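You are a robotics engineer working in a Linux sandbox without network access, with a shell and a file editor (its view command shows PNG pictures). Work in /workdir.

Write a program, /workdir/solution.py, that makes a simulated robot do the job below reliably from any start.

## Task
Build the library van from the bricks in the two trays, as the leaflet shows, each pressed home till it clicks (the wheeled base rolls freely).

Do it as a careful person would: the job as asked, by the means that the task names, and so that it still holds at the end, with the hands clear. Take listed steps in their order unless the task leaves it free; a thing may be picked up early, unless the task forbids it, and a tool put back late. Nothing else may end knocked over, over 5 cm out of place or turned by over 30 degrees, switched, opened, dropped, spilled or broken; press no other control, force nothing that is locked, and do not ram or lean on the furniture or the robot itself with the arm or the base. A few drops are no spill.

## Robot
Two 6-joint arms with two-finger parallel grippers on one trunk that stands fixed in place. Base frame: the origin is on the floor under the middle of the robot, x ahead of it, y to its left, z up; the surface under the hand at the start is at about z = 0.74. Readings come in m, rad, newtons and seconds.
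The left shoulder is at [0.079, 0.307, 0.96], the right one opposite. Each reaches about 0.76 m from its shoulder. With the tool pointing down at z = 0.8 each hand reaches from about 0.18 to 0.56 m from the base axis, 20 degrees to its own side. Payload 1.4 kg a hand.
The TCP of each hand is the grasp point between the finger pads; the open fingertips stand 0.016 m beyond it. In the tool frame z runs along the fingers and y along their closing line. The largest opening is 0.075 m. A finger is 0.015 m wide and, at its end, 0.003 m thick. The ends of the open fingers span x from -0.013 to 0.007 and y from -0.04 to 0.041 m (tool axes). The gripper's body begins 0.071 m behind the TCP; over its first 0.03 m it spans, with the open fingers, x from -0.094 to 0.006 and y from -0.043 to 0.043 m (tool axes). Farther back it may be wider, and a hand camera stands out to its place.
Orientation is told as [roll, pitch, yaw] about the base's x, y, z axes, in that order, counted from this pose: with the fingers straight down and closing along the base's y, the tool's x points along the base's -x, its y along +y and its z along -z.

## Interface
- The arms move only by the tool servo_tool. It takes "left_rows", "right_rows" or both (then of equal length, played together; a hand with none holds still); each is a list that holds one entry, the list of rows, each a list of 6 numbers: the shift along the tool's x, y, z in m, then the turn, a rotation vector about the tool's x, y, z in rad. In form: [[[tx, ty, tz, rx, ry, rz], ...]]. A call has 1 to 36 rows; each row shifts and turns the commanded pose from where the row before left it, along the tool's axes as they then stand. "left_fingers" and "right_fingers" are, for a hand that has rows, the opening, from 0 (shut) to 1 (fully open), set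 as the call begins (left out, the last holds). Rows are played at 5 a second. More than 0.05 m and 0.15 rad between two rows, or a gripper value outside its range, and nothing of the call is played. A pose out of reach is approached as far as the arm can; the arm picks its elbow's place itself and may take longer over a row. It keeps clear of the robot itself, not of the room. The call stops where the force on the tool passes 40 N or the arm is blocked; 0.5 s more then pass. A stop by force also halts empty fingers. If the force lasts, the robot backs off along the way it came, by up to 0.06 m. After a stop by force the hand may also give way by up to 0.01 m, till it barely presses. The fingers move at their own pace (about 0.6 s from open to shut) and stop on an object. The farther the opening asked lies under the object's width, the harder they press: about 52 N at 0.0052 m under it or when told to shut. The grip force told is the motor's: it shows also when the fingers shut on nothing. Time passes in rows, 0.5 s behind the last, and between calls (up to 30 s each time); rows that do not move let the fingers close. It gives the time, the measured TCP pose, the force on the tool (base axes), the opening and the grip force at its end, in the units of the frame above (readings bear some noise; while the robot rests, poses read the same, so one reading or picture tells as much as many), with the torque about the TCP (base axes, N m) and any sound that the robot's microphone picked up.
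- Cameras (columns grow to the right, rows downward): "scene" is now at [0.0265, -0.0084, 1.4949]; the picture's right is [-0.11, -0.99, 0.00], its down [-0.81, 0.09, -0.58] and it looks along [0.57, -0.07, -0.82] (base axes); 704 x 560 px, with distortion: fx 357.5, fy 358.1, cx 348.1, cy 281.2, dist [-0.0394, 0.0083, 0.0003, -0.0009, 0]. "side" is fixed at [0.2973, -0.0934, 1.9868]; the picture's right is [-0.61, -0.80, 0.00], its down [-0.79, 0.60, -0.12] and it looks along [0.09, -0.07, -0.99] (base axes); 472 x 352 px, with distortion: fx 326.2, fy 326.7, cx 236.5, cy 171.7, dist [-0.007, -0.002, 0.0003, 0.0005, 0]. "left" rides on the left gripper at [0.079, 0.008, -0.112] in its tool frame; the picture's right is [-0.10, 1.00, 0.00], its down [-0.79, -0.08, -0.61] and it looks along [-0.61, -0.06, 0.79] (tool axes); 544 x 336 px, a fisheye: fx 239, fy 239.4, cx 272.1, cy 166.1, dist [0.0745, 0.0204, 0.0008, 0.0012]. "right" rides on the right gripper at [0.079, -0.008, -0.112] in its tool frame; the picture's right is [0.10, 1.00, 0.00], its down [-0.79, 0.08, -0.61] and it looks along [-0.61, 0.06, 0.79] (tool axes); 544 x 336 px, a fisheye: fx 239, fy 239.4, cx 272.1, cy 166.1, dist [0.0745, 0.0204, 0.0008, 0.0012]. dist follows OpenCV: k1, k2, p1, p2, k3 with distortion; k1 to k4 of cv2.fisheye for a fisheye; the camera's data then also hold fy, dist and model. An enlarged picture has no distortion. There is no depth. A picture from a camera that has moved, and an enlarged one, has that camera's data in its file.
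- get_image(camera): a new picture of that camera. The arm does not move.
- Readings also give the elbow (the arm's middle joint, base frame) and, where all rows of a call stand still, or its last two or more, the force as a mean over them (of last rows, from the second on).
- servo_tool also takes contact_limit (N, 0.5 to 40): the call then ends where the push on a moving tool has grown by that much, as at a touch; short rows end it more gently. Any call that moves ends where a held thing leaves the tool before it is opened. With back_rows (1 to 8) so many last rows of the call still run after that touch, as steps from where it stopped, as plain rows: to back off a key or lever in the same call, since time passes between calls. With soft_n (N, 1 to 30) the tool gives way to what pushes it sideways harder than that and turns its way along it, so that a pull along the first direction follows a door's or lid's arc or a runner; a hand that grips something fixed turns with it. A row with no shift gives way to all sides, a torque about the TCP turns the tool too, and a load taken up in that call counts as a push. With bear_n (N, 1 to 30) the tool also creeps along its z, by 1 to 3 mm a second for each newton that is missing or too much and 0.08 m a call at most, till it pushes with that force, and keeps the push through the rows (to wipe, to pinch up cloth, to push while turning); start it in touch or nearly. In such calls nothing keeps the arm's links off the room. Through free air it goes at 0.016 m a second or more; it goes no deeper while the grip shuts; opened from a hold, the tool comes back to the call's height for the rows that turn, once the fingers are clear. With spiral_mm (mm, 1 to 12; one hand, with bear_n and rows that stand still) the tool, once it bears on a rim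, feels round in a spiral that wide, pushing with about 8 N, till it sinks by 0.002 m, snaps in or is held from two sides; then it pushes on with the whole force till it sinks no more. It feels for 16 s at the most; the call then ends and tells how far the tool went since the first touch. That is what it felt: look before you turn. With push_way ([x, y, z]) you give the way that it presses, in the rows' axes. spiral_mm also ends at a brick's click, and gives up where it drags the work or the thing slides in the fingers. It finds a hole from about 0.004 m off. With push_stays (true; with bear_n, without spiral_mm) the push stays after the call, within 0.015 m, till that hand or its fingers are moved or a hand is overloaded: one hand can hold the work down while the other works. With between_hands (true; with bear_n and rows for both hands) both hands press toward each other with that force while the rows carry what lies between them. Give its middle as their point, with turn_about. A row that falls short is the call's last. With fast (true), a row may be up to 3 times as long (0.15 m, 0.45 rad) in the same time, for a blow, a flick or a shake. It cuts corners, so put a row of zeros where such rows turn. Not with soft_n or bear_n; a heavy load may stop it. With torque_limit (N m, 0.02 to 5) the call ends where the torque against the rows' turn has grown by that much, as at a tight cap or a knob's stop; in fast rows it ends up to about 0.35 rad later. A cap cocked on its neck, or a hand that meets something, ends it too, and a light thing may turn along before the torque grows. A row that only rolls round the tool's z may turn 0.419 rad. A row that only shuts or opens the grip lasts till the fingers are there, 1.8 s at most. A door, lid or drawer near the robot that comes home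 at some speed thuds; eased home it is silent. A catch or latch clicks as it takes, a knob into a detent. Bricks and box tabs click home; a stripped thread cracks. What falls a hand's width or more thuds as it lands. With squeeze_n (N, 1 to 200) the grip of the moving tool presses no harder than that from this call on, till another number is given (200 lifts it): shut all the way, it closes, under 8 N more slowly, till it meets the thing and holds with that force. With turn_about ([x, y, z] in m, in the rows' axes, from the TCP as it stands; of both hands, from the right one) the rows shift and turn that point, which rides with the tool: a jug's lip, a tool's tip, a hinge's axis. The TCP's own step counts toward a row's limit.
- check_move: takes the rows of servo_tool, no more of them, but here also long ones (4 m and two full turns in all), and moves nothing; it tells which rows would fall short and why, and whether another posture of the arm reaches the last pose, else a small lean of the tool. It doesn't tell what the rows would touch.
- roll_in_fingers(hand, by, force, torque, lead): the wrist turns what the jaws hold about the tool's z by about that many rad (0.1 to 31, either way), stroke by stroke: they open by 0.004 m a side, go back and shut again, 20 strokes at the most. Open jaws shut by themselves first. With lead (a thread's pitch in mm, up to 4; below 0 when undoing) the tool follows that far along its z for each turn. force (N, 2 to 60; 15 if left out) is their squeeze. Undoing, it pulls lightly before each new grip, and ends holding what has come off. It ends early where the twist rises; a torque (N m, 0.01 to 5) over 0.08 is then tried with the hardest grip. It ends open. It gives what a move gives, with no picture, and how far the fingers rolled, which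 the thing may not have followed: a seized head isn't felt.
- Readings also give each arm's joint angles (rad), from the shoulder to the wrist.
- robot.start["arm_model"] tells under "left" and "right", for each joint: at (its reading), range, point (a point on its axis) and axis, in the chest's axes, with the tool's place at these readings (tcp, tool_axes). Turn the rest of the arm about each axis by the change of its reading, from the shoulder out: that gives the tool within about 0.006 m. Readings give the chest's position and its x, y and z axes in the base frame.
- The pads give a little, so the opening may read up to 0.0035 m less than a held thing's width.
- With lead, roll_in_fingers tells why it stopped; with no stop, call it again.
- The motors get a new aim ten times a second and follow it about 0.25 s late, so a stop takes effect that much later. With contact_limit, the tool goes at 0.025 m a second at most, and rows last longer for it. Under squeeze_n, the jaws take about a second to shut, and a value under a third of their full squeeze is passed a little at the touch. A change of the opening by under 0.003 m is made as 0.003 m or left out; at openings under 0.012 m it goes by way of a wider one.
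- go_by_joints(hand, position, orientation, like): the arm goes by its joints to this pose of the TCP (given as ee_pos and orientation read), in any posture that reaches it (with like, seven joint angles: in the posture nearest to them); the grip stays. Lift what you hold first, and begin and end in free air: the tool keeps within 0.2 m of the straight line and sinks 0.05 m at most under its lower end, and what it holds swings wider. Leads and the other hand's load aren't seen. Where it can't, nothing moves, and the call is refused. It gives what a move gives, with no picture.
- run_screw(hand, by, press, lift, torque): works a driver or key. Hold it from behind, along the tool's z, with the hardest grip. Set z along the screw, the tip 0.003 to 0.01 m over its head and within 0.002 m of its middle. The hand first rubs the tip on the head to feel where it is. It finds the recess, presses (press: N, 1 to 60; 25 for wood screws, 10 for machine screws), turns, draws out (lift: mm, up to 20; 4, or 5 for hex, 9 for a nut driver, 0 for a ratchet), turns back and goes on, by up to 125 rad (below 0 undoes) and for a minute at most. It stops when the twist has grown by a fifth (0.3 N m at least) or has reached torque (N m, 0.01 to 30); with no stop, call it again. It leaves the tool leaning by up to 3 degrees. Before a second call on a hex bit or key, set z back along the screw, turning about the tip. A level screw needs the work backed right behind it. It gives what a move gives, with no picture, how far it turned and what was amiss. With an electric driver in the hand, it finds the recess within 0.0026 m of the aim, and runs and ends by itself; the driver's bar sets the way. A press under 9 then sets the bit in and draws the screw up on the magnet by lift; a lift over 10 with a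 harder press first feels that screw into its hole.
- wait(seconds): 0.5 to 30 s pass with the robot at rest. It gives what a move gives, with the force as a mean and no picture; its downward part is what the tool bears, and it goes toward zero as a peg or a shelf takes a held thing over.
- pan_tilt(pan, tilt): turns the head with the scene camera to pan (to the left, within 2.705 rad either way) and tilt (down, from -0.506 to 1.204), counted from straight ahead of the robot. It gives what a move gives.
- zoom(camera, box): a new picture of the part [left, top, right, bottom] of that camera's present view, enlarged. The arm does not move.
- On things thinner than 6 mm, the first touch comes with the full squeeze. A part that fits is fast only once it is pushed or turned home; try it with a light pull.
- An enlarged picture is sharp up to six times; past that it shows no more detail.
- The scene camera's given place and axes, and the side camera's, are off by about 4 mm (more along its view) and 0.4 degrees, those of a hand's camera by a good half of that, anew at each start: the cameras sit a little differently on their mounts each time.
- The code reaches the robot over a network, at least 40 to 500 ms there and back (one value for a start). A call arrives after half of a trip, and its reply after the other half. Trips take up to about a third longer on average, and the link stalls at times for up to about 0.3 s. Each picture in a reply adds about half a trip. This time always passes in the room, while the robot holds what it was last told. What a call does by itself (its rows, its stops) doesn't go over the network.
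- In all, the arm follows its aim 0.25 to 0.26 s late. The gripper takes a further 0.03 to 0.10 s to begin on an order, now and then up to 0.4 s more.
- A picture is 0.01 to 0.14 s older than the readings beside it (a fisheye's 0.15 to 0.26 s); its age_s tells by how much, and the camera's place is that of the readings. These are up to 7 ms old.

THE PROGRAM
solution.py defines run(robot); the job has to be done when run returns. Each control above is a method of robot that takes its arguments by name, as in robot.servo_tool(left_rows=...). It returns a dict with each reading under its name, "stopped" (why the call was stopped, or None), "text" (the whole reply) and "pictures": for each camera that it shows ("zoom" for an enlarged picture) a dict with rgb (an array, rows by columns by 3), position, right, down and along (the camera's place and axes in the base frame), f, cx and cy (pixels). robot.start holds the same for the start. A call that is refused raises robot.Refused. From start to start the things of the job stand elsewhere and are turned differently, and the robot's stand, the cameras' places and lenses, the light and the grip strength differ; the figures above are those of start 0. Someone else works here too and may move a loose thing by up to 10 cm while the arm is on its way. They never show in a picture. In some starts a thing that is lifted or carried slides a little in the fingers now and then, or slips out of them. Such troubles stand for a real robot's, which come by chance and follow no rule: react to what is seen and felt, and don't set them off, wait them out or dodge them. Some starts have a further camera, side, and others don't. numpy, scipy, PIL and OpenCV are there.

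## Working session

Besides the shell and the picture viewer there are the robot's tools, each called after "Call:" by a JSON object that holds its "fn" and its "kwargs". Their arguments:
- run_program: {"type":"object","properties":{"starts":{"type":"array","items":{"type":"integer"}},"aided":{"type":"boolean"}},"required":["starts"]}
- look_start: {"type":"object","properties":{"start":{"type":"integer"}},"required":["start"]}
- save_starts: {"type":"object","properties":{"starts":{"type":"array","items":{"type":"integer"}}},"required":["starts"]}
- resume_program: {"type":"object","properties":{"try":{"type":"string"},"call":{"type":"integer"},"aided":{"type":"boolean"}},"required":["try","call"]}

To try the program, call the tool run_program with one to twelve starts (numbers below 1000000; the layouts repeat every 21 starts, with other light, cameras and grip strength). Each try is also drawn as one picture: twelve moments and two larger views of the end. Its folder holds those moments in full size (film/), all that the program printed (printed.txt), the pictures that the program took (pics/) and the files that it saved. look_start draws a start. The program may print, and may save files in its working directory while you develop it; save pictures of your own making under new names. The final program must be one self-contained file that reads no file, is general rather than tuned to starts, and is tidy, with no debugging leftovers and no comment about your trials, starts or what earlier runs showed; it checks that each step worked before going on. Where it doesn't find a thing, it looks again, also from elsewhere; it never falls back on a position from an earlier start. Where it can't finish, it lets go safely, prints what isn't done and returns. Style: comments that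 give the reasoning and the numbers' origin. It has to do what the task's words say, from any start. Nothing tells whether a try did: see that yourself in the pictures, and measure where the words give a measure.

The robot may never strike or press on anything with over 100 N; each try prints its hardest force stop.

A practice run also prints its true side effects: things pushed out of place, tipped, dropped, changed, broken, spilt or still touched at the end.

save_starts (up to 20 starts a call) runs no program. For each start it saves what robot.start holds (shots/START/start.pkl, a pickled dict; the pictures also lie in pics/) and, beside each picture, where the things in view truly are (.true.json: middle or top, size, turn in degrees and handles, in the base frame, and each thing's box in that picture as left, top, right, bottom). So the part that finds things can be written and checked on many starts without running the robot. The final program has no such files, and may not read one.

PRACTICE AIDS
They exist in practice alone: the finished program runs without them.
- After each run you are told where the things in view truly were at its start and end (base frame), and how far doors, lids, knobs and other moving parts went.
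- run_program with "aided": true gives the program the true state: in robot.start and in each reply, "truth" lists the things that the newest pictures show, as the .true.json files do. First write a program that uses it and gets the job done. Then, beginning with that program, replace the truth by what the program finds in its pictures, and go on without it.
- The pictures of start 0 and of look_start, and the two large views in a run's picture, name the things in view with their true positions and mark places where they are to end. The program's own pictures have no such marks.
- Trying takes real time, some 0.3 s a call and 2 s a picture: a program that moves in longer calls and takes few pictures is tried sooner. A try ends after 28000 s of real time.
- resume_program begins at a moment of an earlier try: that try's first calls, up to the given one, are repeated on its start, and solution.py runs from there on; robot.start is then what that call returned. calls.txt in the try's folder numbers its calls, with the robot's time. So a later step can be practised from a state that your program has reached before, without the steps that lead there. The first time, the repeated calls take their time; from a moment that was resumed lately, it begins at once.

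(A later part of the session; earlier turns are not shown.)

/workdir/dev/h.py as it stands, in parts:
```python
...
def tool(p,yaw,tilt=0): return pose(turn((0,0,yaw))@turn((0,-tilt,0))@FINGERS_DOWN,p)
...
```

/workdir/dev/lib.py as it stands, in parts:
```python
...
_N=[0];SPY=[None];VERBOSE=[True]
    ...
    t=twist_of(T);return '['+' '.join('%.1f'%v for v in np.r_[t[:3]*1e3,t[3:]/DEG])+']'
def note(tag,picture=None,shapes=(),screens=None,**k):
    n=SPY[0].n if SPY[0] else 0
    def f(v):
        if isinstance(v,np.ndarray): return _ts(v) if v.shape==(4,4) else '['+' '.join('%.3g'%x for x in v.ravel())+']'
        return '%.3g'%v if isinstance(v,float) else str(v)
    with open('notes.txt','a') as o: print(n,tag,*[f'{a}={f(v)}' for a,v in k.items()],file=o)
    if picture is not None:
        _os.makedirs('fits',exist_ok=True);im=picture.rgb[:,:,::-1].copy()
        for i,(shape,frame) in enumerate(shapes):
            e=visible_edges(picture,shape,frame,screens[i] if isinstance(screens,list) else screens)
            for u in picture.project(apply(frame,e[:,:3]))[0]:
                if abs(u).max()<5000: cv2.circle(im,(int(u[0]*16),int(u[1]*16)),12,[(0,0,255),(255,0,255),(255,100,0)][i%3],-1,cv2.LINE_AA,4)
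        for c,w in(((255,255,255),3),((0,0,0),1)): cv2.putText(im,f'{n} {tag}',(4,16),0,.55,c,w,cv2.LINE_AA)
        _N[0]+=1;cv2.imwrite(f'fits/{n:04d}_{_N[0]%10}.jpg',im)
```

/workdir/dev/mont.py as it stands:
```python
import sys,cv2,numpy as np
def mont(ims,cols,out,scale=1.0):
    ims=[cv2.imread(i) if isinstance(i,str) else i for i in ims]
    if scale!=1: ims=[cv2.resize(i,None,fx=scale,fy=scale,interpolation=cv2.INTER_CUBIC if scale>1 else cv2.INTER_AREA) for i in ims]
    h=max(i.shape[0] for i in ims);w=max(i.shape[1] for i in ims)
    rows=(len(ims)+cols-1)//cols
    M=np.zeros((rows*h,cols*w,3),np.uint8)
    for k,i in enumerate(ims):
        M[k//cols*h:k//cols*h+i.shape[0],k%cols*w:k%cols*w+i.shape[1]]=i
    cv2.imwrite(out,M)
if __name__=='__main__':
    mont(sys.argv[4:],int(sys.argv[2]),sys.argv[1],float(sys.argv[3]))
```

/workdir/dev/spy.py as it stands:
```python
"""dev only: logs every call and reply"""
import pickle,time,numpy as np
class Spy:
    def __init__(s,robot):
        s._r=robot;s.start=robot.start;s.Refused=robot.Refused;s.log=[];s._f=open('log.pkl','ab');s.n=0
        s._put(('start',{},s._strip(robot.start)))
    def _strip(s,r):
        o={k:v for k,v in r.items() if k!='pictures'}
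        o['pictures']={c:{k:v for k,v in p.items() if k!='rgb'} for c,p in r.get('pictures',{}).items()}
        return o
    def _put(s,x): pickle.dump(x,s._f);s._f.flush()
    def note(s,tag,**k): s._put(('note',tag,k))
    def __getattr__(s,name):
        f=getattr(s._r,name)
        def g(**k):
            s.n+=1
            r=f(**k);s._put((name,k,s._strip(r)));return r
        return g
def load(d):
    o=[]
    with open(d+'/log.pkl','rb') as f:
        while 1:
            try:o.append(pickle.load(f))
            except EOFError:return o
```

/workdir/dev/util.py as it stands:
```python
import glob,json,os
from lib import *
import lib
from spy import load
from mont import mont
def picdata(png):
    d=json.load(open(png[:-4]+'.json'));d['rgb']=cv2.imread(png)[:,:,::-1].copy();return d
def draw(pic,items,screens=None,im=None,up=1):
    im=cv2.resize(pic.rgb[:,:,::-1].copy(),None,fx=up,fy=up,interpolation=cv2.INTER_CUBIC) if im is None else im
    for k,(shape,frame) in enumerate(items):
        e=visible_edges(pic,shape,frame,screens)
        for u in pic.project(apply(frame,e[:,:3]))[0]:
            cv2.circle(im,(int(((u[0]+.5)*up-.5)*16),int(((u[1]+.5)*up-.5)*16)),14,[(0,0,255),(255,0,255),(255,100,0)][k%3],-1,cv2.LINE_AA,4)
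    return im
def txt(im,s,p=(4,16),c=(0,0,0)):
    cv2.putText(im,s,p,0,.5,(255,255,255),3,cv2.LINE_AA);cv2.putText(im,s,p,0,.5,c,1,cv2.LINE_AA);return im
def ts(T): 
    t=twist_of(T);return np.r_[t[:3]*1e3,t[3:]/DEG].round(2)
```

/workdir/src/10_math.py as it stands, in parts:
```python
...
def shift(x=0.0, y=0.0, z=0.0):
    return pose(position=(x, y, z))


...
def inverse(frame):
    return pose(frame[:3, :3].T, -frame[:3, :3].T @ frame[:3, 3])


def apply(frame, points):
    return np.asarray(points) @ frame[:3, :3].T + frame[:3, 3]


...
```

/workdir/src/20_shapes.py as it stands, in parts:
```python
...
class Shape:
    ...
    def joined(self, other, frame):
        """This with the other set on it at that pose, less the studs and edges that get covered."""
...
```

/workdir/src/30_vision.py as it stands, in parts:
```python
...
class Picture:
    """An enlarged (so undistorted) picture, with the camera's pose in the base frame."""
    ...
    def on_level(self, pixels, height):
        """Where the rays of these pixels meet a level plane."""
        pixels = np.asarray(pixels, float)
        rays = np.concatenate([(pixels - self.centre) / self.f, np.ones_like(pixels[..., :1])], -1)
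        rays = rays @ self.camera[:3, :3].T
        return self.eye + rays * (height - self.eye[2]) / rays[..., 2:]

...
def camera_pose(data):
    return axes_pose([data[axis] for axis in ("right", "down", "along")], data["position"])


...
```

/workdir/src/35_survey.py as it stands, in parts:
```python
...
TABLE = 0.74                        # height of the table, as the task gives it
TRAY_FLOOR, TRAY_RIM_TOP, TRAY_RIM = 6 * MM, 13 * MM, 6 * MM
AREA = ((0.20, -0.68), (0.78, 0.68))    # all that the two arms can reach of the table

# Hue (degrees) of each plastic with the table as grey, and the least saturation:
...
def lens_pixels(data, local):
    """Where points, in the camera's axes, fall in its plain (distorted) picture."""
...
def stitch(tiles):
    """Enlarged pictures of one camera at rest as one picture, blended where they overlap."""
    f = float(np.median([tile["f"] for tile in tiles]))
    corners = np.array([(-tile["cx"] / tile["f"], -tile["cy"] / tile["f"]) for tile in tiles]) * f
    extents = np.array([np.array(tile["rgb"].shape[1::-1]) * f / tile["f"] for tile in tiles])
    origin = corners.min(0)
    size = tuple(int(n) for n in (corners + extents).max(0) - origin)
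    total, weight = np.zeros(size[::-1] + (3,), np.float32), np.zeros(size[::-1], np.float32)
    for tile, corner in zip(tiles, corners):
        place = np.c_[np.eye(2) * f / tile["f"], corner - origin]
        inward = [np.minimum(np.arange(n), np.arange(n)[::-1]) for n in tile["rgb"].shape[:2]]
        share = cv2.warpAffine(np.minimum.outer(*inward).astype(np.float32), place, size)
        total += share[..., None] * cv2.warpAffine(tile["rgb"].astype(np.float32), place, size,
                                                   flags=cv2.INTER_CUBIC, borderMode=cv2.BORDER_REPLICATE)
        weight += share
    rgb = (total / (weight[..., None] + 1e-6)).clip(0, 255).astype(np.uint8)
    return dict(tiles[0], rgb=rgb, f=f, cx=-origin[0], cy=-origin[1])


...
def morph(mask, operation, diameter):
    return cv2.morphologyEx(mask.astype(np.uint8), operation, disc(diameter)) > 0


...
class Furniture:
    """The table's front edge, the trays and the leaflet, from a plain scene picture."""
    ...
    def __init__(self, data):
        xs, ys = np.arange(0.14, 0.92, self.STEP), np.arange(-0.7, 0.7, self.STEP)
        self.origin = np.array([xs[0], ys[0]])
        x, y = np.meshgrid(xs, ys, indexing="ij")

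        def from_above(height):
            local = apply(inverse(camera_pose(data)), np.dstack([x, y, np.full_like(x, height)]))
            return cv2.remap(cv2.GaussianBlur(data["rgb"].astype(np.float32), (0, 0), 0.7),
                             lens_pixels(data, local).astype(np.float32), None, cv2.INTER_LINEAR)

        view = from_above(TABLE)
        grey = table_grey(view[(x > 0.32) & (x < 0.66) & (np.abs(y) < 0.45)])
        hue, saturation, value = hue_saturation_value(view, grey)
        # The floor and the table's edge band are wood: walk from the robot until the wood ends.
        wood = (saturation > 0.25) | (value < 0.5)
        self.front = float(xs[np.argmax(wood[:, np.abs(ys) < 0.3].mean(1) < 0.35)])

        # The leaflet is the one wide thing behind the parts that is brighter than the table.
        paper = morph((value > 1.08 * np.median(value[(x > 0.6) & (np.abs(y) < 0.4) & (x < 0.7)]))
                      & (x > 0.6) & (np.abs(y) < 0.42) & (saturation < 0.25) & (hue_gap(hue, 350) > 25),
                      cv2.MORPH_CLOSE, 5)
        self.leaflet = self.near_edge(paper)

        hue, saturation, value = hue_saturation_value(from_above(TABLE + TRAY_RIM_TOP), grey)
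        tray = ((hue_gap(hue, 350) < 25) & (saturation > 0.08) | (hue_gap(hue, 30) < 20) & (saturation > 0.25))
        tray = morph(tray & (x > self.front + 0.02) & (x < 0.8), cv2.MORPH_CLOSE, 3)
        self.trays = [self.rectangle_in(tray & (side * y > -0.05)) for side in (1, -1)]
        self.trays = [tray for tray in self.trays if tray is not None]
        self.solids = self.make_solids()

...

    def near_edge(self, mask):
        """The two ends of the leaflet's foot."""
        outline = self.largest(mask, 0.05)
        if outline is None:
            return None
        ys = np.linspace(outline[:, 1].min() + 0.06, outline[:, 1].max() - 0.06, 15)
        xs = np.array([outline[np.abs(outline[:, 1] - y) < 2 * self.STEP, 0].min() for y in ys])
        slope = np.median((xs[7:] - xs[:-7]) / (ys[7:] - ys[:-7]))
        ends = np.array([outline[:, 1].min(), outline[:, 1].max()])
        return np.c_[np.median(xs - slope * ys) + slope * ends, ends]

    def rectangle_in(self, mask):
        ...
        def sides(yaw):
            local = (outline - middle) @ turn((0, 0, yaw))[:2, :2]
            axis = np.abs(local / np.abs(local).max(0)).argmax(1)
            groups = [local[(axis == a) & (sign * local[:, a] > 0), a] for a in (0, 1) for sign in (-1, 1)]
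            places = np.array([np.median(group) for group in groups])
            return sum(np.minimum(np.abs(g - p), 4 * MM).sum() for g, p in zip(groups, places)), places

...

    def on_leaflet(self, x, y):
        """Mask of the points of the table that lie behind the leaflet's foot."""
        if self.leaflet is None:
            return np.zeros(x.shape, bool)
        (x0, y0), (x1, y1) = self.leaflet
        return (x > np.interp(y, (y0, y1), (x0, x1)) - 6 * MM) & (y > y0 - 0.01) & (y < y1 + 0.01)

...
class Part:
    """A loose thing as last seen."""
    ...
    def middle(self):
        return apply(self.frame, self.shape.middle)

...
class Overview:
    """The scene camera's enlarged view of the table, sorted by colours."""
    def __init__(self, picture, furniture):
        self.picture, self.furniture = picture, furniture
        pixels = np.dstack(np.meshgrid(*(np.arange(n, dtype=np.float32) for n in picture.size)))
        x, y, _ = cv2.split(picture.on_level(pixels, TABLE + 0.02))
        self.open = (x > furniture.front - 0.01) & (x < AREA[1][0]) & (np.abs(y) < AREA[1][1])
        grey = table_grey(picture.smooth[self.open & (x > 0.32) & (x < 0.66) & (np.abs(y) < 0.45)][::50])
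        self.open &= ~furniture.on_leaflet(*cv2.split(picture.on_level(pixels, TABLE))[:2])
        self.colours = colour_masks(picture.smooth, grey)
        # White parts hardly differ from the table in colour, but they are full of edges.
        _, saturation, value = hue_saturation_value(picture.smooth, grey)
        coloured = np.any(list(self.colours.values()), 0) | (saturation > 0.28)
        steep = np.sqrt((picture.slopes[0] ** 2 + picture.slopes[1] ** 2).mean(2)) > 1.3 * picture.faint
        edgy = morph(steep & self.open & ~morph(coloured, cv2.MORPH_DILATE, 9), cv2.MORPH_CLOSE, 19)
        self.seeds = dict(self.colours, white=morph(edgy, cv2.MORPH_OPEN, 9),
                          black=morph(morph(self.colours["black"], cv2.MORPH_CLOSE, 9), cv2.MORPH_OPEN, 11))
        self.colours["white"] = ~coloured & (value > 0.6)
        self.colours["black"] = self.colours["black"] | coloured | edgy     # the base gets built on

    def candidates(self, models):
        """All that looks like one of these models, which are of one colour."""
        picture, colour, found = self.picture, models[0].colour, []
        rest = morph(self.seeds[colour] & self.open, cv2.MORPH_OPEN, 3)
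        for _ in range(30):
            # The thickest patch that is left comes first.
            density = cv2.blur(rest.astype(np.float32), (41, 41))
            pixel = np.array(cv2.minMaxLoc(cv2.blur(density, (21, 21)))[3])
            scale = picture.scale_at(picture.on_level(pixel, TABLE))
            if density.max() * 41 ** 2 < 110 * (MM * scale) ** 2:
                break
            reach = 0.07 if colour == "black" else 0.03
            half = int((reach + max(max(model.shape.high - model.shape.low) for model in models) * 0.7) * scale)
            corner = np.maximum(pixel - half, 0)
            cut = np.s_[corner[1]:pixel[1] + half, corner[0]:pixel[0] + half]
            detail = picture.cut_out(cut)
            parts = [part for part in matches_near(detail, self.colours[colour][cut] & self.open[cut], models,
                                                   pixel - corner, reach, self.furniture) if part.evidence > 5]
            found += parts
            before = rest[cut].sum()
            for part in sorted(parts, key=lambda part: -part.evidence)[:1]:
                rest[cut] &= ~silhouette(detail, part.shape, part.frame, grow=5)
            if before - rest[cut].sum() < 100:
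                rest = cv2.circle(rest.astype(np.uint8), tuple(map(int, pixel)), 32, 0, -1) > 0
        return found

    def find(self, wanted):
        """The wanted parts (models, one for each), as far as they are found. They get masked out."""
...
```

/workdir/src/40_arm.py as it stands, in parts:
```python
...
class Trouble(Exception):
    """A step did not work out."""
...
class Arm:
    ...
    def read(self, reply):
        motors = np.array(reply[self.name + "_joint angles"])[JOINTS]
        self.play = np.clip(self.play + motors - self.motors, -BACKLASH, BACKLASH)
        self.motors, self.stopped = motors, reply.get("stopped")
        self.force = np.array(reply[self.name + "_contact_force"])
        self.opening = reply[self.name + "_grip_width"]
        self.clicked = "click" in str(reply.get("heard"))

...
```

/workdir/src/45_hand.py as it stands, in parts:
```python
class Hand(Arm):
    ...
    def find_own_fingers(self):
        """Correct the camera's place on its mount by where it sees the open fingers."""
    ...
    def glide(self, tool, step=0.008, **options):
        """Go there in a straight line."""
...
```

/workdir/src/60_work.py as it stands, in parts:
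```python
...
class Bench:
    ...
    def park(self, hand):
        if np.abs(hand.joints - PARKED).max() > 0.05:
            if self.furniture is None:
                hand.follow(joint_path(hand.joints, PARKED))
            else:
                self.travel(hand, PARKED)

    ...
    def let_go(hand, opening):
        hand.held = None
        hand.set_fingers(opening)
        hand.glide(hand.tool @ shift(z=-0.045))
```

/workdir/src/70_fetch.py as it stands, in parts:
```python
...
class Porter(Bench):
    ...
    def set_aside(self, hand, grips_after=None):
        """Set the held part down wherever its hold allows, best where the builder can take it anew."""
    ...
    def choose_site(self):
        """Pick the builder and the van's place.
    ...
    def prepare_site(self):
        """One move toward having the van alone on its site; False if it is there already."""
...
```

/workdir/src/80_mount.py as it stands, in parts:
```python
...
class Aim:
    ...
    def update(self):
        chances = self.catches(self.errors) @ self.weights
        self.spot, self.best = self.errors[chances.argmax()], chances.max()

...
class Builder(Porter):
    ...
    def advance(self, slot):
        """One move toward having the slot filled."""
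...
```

View /workdir/dev/m1.png

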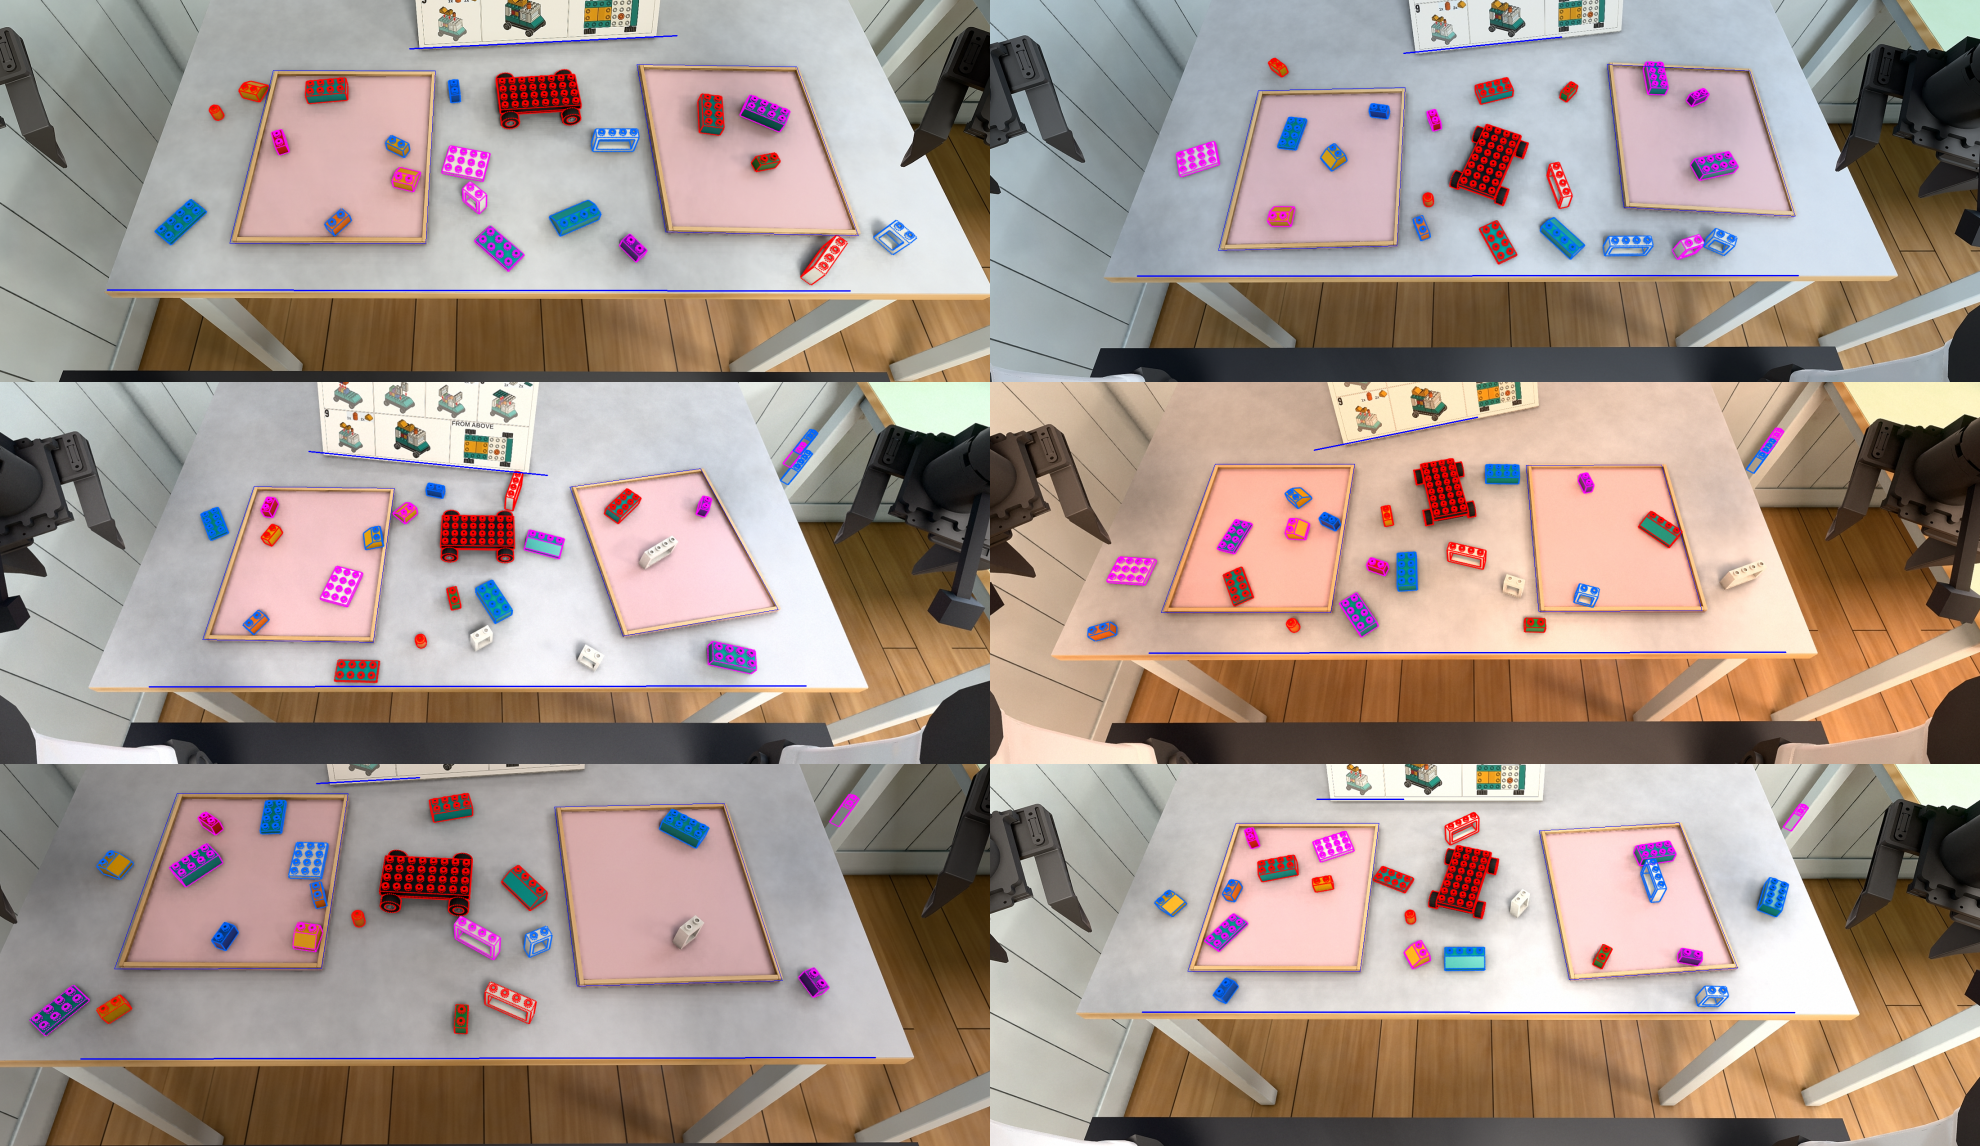

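```bash
cd /workdir && python - <<'EOF'
s=open('src/35_survey.py').read()
s=s.replace("np.arange(-0.7, 0.7, self.STEP)","np.arange(-0.85, 0.85, self.STEP)")
s=s.replace('''        # The leaflet is the one wide''','''        # The table's sides are the only edges that run all the way back from there.
        step = np.abs(np.roll(view, 2, 1) - np.roll(view, -2, 1)).max(2)[(xs > self.front + 0.01) & (xs < 0.8)]
        lines = np.percentile(step, 30, axis=0) * (np.abs(ys) < 0.83)
        self.sides = [float(ys[np.argmax(lines * (side * ys > 0.44))]) for side in (-1, 1)]

        # The leaflet is the one wide''')
s=s.replace("self.leaflet = self.near_edge(paper)","self.leaflet = self.near_edge(paper, value)")
s=s.replace("tray = morph(tray & (x > self.front + 0.02) & (x < 0.8), cv2.MORPH_CLOSE, 3)","tray = morph(tray & self.on_table(x, y, 0.01) & (x > self.front + 0.02), cv2.MORPH_CLOSE, 3)")
s=s.replace('''    def near_edge(self, mask):
        """The two ends of the leaflet's foot."""''','''    def near_edge(self, mask, value):
        """The two ends of the leaflet's foot: a line through the mask's near side, as far as an edge runs there."""''')
s=s.replace('''        ends = np.array([outline[:, 1].min(), outline[:, 1].max()])
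        return np.c_[np.median(xs - slope * ys) + slope * ends, ends]
''','''        crossing, middle = np.median(xs - slope * ys), ys.mean()
        ys = middle + np.arange(-0.36, 0.36, self.STEP)
        cells = np.rint((np.c_[crossing + slope * ys, ys] - self.origin) / self.STEP).astype(int)
        across = value[np.clip(cells[:, :1] + np.arange(-5, 6), 0, len(value) - 1), cells[:, 1:]]
        edge = morph(np.ptp(across, axis=1)[None] > 0.06, cv2.MORPH_CLOSE, 7)[0] | (np.abs(ys - middle) < 0.07)
        run = np.cumsum(~edge)
        ends = ys[run == run[len(ys) // 2]][[0, -1]]
        return np.c_[crossing + slope * ends, ends]
''')
s=s.replace('''    def on_leaflet(self''','''    def on_table(self, x, y, margin):
        return (x > self.front + margin) & (x < 0.8) & (y > self.sides[0] + margin) & (y < self.sides[1] - margin)

    def on_leaflet(self''')
s=s.replace("AREA = ((0.20, -0.68), (0.78, 0.68))    # all that the two arms can reach of the table\n","")
s=s.replace('''        x, y, _ = cv2.split(picture.on_level(pixels, TABLE + 0.02))
        self.open = (x > furniture.front - 0.01) & (x < AREA[1][0]) & (np.abs(y) < AREA[1][1])
''','''        x, y, _ = cv2.split(picture.on_level(pixels, TABLE))
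        self.open = furniture.on_table(x, y, -0.004) & ~furniture.on_leaflet(x, y)
''').replace('''        self.open &= ~furniture.on_leaflet(*cv2.split(picture.on_level(pixels, TABLE))[:2])
''','')
s=s.replace("self.colours[colour][cut] & self.open[cut], models","self.colours[colour][cut], models")
s=s.replace("self.furniture) if part.evidence > 5]","self.furniture)\n                     if part.evidence > 5 and self.furniture.on_table(*part.middle[:2], 0)\n                     and not self.furniture.on_leaflet(*part.middle[:2])]")
s=s.replace("return np.zeros(x.shape, bool)","return np.zeros(np.shape(x), bool)")
open('src/35_survey.py','w').write(s)
EOF
cat > dev/s3.py <<'EOF'
import sys; sys.path.insert(0,'/workdir/dev')
from util import *
ims=[]
for s in range(20):
    d=picdata(glob.glob(f'shots/{s}/pics/*scene.png')[0]) if s not in(0,1,3,5,6,8) else picdata(sorted(glob.glob(f'runs/005_start{s}/pics/*_scene.png'))[1])
    x,y=np.meshgrid(np.arange(.9,.18,-.004),np.arange(.85,-.85,-.004),indexing='ij')
    local=apply(inverse(camera_pose(d)),np.dstack([x,y,np.full_like(x,TABLE)]))
    im=cv2.remap(d['rgb'][:,:,::-1].copy(),lens_pixels(d,local).astype(np.float32),None,cv2.INTER_LINEAR)
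    fu=Furniture(d);px=lambda P:np.array([((.85-y)/.004,(.9-x)/.004) for x,y in P]).astype(np.int32)
    cv2.polylines(im,[px([(.8,fu.sides[0]),(fu.front,fu.sides[0]),(fu.front,fu.sides[1]),(.8,fu.sides[1])])]+([px(fu.leaflet)] if fu.leaflet is not None else []),False,(0,0,255))
    for T,h in fu.trays: cv2.polylines(im,[px(apply(T,[(a*h[0],b*h[1],TRAY_RIM_TOP) for a,b in((1,1),(1,-1),(-1,-1),(-1,1))])[:,:2])],True,(255,0,0))
    ims.append(txt(im,str(s)))
mont(ims,4,'dev/m2.png')
EOF
python dev/s3.py; python dev/s2.py runs/005_start{0,1,3,5,6,8}
```

```text
runs/005_start0 13.5s missing {} bbae:0.48/492 or11:0.45/22 gb12:0.56/20 wp34:0.50/192 ww14:0.60/176 ww14:0.42/89 ww12:0.50/77 ww12:0.39/52 err [-1.5  4.1 -0. ] [1.7 1.4 0.4]
runs/005_start1 11.8s missing {} bbae:0.46/478 or11:0.50/23 wp34:0.49/184 ww14:0.51/126 ww14:0.44/98 ww12:0.51/77 ww12:0.44/62 err [1.9 0.2 0. ] [1.4 2.3 0.4]
runs/005_start3 11.1s missing {} bbae:0.34/253 pb12:0.36/17 or11:0.40/10 wp34:0.39/120 ww14:0.37/69 ww14:0.37/68 ww12:0.43/58 ww12:0.38/45 err [-2.5 -0.6 -0.1] [2.3 5.3 0.5]
runs/005_start5 11.1s missing {} bbae:0.34/251 or11:0.46/18 wp34:0.43/151 ww14:0.44/97 ww14:0.36/63 ww12:0.41/53 ww12:0.38/46 err [ 2.1  1.9 -0. ] [1.2 2.7 0.4]
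runs/005_start6 13.5s missing {'teal plate 2x4': 1, 'yellow slope 2x2': 1} bbae:0.35/264 ww14:0.52/134 wp34:0.41/133 ww14:0.48/116 ww12:0.50/76 ww12:0.48/70 err [12.5  6.7  0.1] [3.7 6.8 0.9]
runs/005_start8 11.5s missing {'yellow slope 2x2': 1} bbae:0.40/369 or11:0.44/19 wp34:0.43/146 ww14:0.47/109 ww14:0.43/101 ww12:0.46/67 ww12:0.40/51 err [ 0.1  1.5 -0. ] [1.3 1.3 0.4]
```

View /workdir/dev/m2.png

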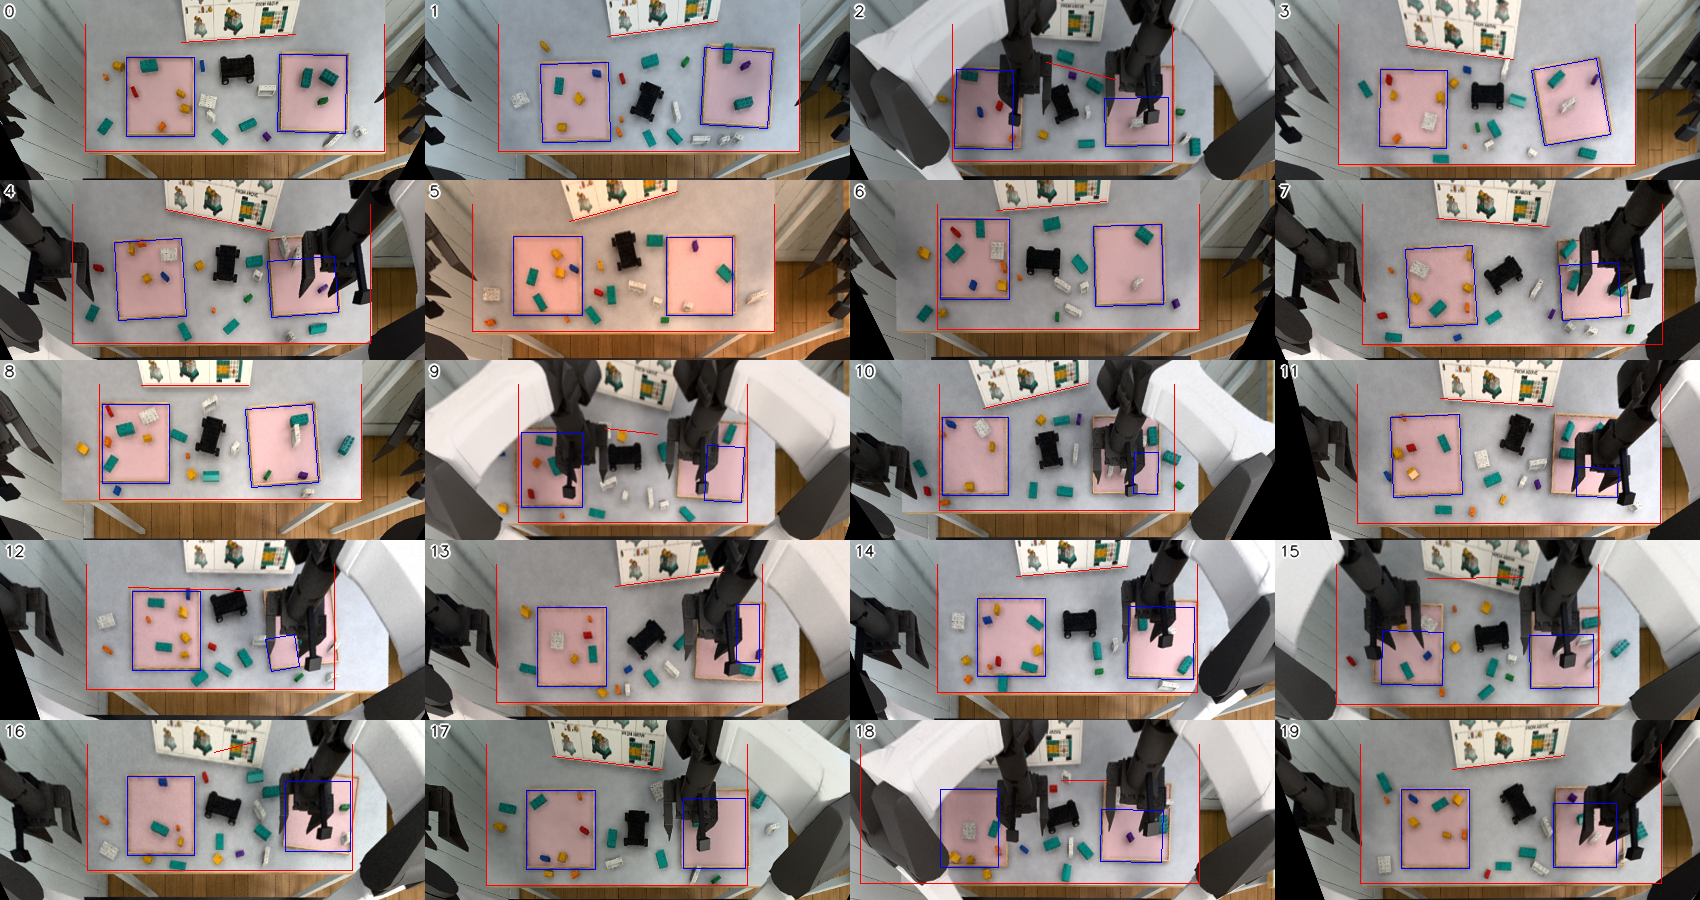

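```bash
cd /workdir && python - <<'EOF'
s=open('src/35_survey.py').read()
a=s.index("        # The table's sides are the only");b=s.index("        # The leaflet is the one wide")
s=s[:a]+'''        # The table's sides are the two edges, about 1.2 m apart, that run all the way back from there.
        step = np.abs(np.roll(view, 2, 1) - np.roll(view, -2, 1)).max(2)[(xs > self.front + 0.01) & (xs < 0.8)]
        lines = np.sqrt(np.percentile(step, 30, axis=0)) * (np.abs(ys) < 0.83)
        pairs = np.add.outer(lines, lines) * (np.abs(ys - ys[:, None] - 1.2) < 0.03)
        self.sides = ys[list(np.unravel_index(pairs.argmax(), pairs.shape))]

'''+s[b:]
open('src/35_survey.py','w').write(s)
EOF
cat > src/90_run.py <<'EOF'


# ---------------------------------------------------------------------------
# The job
# ---------------------------------------------------------------------------

class Job(Builder):
    """Follows the leaflet, and starts over from what it sees whenever a step goes wrong."""

    def open_slots(self):
        """What is still to be mounted, in order: from the rear, and from the builder's side.

        So each part has its neighbours on one side or in one corner only.
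        """
        side = 0 if self.builder is None else apply(inverse(self.van.frame), self.builder.link.points[0])[1]
        return [slot for step in LEAFLET for slot in sorted(step, key=lambda slot: (slot.u, -side * slot.v))
                if slot not in self.mounted]

    def survey(self):
        """Find the van and all loose parts with the scene camera."""
        for hand in self.hands:
            self.park(hand)
        self.robot.pan_tilt(pan=0, tilt=1.0)
        if self.furniture is None:
            self.furniture = Furniture(self.robot.get_image(camera="scene")["pictures"]["scene"])
        tiles = [self.robot.zoom(camera="scene", box=[x, y, x + 190, y + 151])["pictures"]["zoom"]
                 for x in (20, 180, 340, 500) for y in (150, 270)]
        view = Overview(Picture(stitch(tiles)), self.furniture)
        vans = view.find([Part("black", "base", shape=self.van and self.van.shape)])
        if not vans:
            raise Trouble("the van is not to be seen")
        self.van = vans[0]
        self.parts = vans + view.find([Part(slot.colour, slot.kind) for slot in self.open_slots()])
        note("SURVEY", found=len(self.parts), wanted=len(self.open_slots()) + 1, picture=view.picture,
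             shapes=[(part.shape, part.frame) for part in self.parts])

    def recover(self):
        """Get the hands empty and clear of the table."""
        for hand in self.hands:
            if hand.held and hand.opening > 8 * MM:
                hand.glide(shift(z=0.02) @ hand.tool)
                self.set_aside(hand)
            elif hand.tool[2, 3] < TABLE + 0.15:
                self.let_go(hand, min(FULL_OPENING, hand.opening + 0.01))
            hand.held = None

    def step(self):
        if not self.prepare_site():
            self.advance(self.open_slots()[0])

    def work(self):
        troubles, known = 0, self.van is not None
        while self.open_slots() and troubles < 8:
            checkpoint(self)
            try:
                if not known:
                    self.recover()
                    self.survey()
                    known = True
                if self.builder is None:
                    for hand in self.hands:
                        hand.find_own_fingers()
                    self.choose_site()
                self.step()
            except Trouble as trouble:
                note("TROUBLE", what=str(trouble))
                troubles, known = troubles + 1, False
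        for hand in self.hands:
            self.park(hand)
        for slot in self.open_slots():
            print(f"Not done: the {slot}.")


def run(robot):
    Job(robot).work()
EOF
cat >> dev/lib.py <<'EOF'
import pickle as _pk,time as _time
STOP_AFTER=[99];T0=_time.time()
class Enough(Exception): pass
_SLOTS=[s for st in LEAFLET for s in st]
def checkpoint(job):
    n=SPY[0].n;_os.makedirs('ck',exist_ok=True)
    idx=lambda p: None if p is None else job.parts.index(p)
    S=dict(hands=[{k:v for k,v in h.__dict__.items() if k not in('robot','held')} for h in job.hands],held=[idx(h.held) for h in job.hands],
        parts=job.parts,van=idx(job.van),furniture=job.furniture,mounted=[_SLOTS.index(s) for s in job.mounted],site=job.site,builder=job.builder and job.hands.index(job.builder),n=n,
        rest={k:v for k,v in job.__dict__.items() if k not in('robot','hands','parts','van','furniture','mounted','site','builder')})
    _pk.dump(S,open(f'ck/{n:04d}.pkl','wb'));note('ck',real=int(_time.time()-T0),cpu=int(_time.process_time()),mounted=len(job.mounted))
    if len(job.mounted)>=STOP_AFTER[0]: raise Enough()
def restore(robot,path,start):
    S=_pk.load(open(path,'rb'));robot.start=_pk.load(open(f'/workdir/shots/{start%21}/start.pkl','rb'))
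    job=Job(robot);job.parts=S['parts'];job.van=job.parts[S['van']];job.furniture=S['furniture'];job.mounted=[_SLOTS[i] for i in S['mounted']];job.site=S['site']
    for h,d,i in zip(job.hands,S['hands'],S['held']): h.__dict__.update(d);h.held=None if i is None else job.parts[i]
    for p in job.parts: p.shape=SHAPES[p.kind]
    for s in job.mounted: job.van.shape=job.van.shape.joined(SHAPES[s.kind],s.frame)
    job.builder=None if S['builder'] is None else job.hands[S['builder']];job.__dict__.update(S['rest']);robot.n=S['n']
    return job
EOF
python - <<'EOF'
s=open('/workdir/dev/lib.py').read()
s=s.replace("def note(tag,picture=None,shapes=(),screens=None,**k):\n    n=SPY[0].n if SPY[0] else 0\n","""def note(tag,picture=None,shapes=(),screens=None,keep=None,**k):
    n=SPY[0].n if SPY[0] else 0
    if keep is not None:
        with open('keep.pkl','ab') as o: _pk.dump(dict(n=n,tag=tag,keep=keep,k=k,camera=picture.camera,frames=[f for _,f in shapes]),o)
""")
s=s.replace("cv2.imwrite(f'fits/{n:04d}_{_N[0]%10}.jpg',im)","cv2.imwrite(f'fits/{n:04d}.jpg',im,[cv2.IMWRITE_JPEG_QUALITY,80])")
open('/workdir/dev/lib.py','w').write(s)
EOF
cat > dev/go.py <<'EOF'
import sys
# usage: go.py stop_after [try call start]
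stop=sys.argv[1]
body="Job(robot)" if len(sys.argv)<3 else f"restore(robot,'/workdir/runs/{sys.argv[2]}/ck/{int(sys.argv[3]):04d}.pkl',{sys.argv[2].split('start')[1]})"
open('/workdir/solution.py','w').write(f'''import os;os.environ["OMP_NUM_THREADS"]=os.environ["OPENBLAS_NUM_THREADS"]="1"
import sys; sys.path.insert(0,'/workdir/dev')
from lib import *
from spy import Spy
def run(robot):
    cv2.setNumThreads(1)
    robot=Spy(robot);SPY[0]=robot;STOP_AFTER[0]={stop}
    try: {body}.work()
    except Enough: pass
''')
EOF
python dev/s2.py runs/005_start{6,8}; python dev/go.py 4; df -h /workdir | tail -1; du -sh runs; rm -f dev/items.pkl dev/mosaic*.pkl; free -g | head -2
```

```text
runs/005_start6 12.4s missing {} bbae:0.35/264 ww14:0.52/134 wp34:0.41/133 ww14:0.48/116 ww12:0.50/76 ww12:0.48/70 err [12.5  6.7  0.1] [3.7 6.8 0.9]
runs/005_start8 10.4s missing {} bbae:0.40/369 or11:0.44/19 wp34:0.43/146 ww14:0.47/109 ww14:0.43/101 ww12:0.46/67 ww12:0.40/51 err [ 0.1  1.5 -0. ] [1.3 1.3 0.4]
/dev/vda        252G  2.1G   80G   3% /
435M	runs
               total        used        free      shared  buff/cache   available
Mem:               3           0           3           0           0           3
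```

Call:
{"fn": "run_program", "kwargs": {"starts": [1]}}

```text
start 1: the program ran to its end; ended at 1458 s after 862 calls; force stops 0; side effects: none; picture: runs/022_start1/film.png
truly, at the start (base frame, m): black wheeled base middle [0.48, -0.037, 0.758], turned 158.0 degrees; teal two-by-four brick middle [0.669, -0.353, 0.758], turned 177.0 degrees; teal two-by-four brick middle [0.476, -0.413, 0.758], turned 104.0 degrees; teal two-by-four brick middle [0.644, -0.049, 0.752], turned -73.0 degrees; teal two-by-four sloped brick middle [0.352, -0.147, 0.752], turned -48.0 degrees; red one-by-two brick middle [0.576, 0.06, 0.752], turned 20.0 degrees; yellow one-by-two brick middle [0.703, 0.364, 0.752], turned -130.0 degrees; blue one-by-two brick middle [0.592, 0.158, 0.758], turned 80.0 degrees; green one-by-two brick middle [0.641, -0.188, 0.752], turned -40.0 degrees; purple one-by-two brick middle [0.623, -0.421, 0.758], turned -64.0 degrees; orange one-by-two brick middle [0.366, 0.073, 0.752], turned 24.0 degrees; white one-by-two window frame middle [0.33, -0.334, 0.761], turned 108.0 degrees; white one-by-two window frame middle [0.337, -0.384, 0.761], turned -118.0 degrees; white one-by-four window frame middle [0.331, -0.242, 0.761], turned -89.0 degrees; white one-by-four window frame middle [0.437, -0.149, 0.761], turned 14.0 degrees; teal two-by-four building plate middle [0.549, 0.309, 0.751], turned -7.0 degrees
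truly, at the end (base frame, m): black wheeled base middle [0.392, -0.166, 0.758], turned -64.0 degrees; teal two-by-four brick middle [0.421, -0.188, 0.784], turned 116.0 degrees; teal two-by-four brick middle [0.392, -0.202, 0.784], turned 116.0 degrees; teal two-by-four brick middle [0.385, -0.151, 0.784], turned 26.0 degrees; teal two-by-four sloped brick middle [0.371, -0.122, 0.785], turned 116.0 degrees; red one-by-two brick middle [0.576, 0.06, 0.752], turned 20.0 degrees; yellow one-by-two brick middle [0.703, 0.364, 0.752], turned -130.0 degrees; blue one-by-two brick middle [0.592, 0.158, 0.758], turned 80.0 degrees; green one-by-two brick middle [0.641, -0.188, 0.752], turned -40.0 degrees; purple one-by-two brick middle [0.623, -0.421, 0.758], turned -64.0 degrees; orange one-by-two brick middle [0.366, 0.073, 0.752], turned 24.0 degrees; white one-by-two window frame middle [0.33, -0.334, 0.761], turned 108.0 degrees; white one-by-two window frame middle [0.337, -0.384, 0.761], turned -118.0 degrees; white one-by-four window frame middle [0.331, -0.242, 0.761], turned -89.0 degrees; white one-by-four window frame middle [0.497, -0.166, 0.761], turned 20.0 degrees; teal two-by-four building plate middle [0.549, 0.309, 0.751], turned -7.0 degrees
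```

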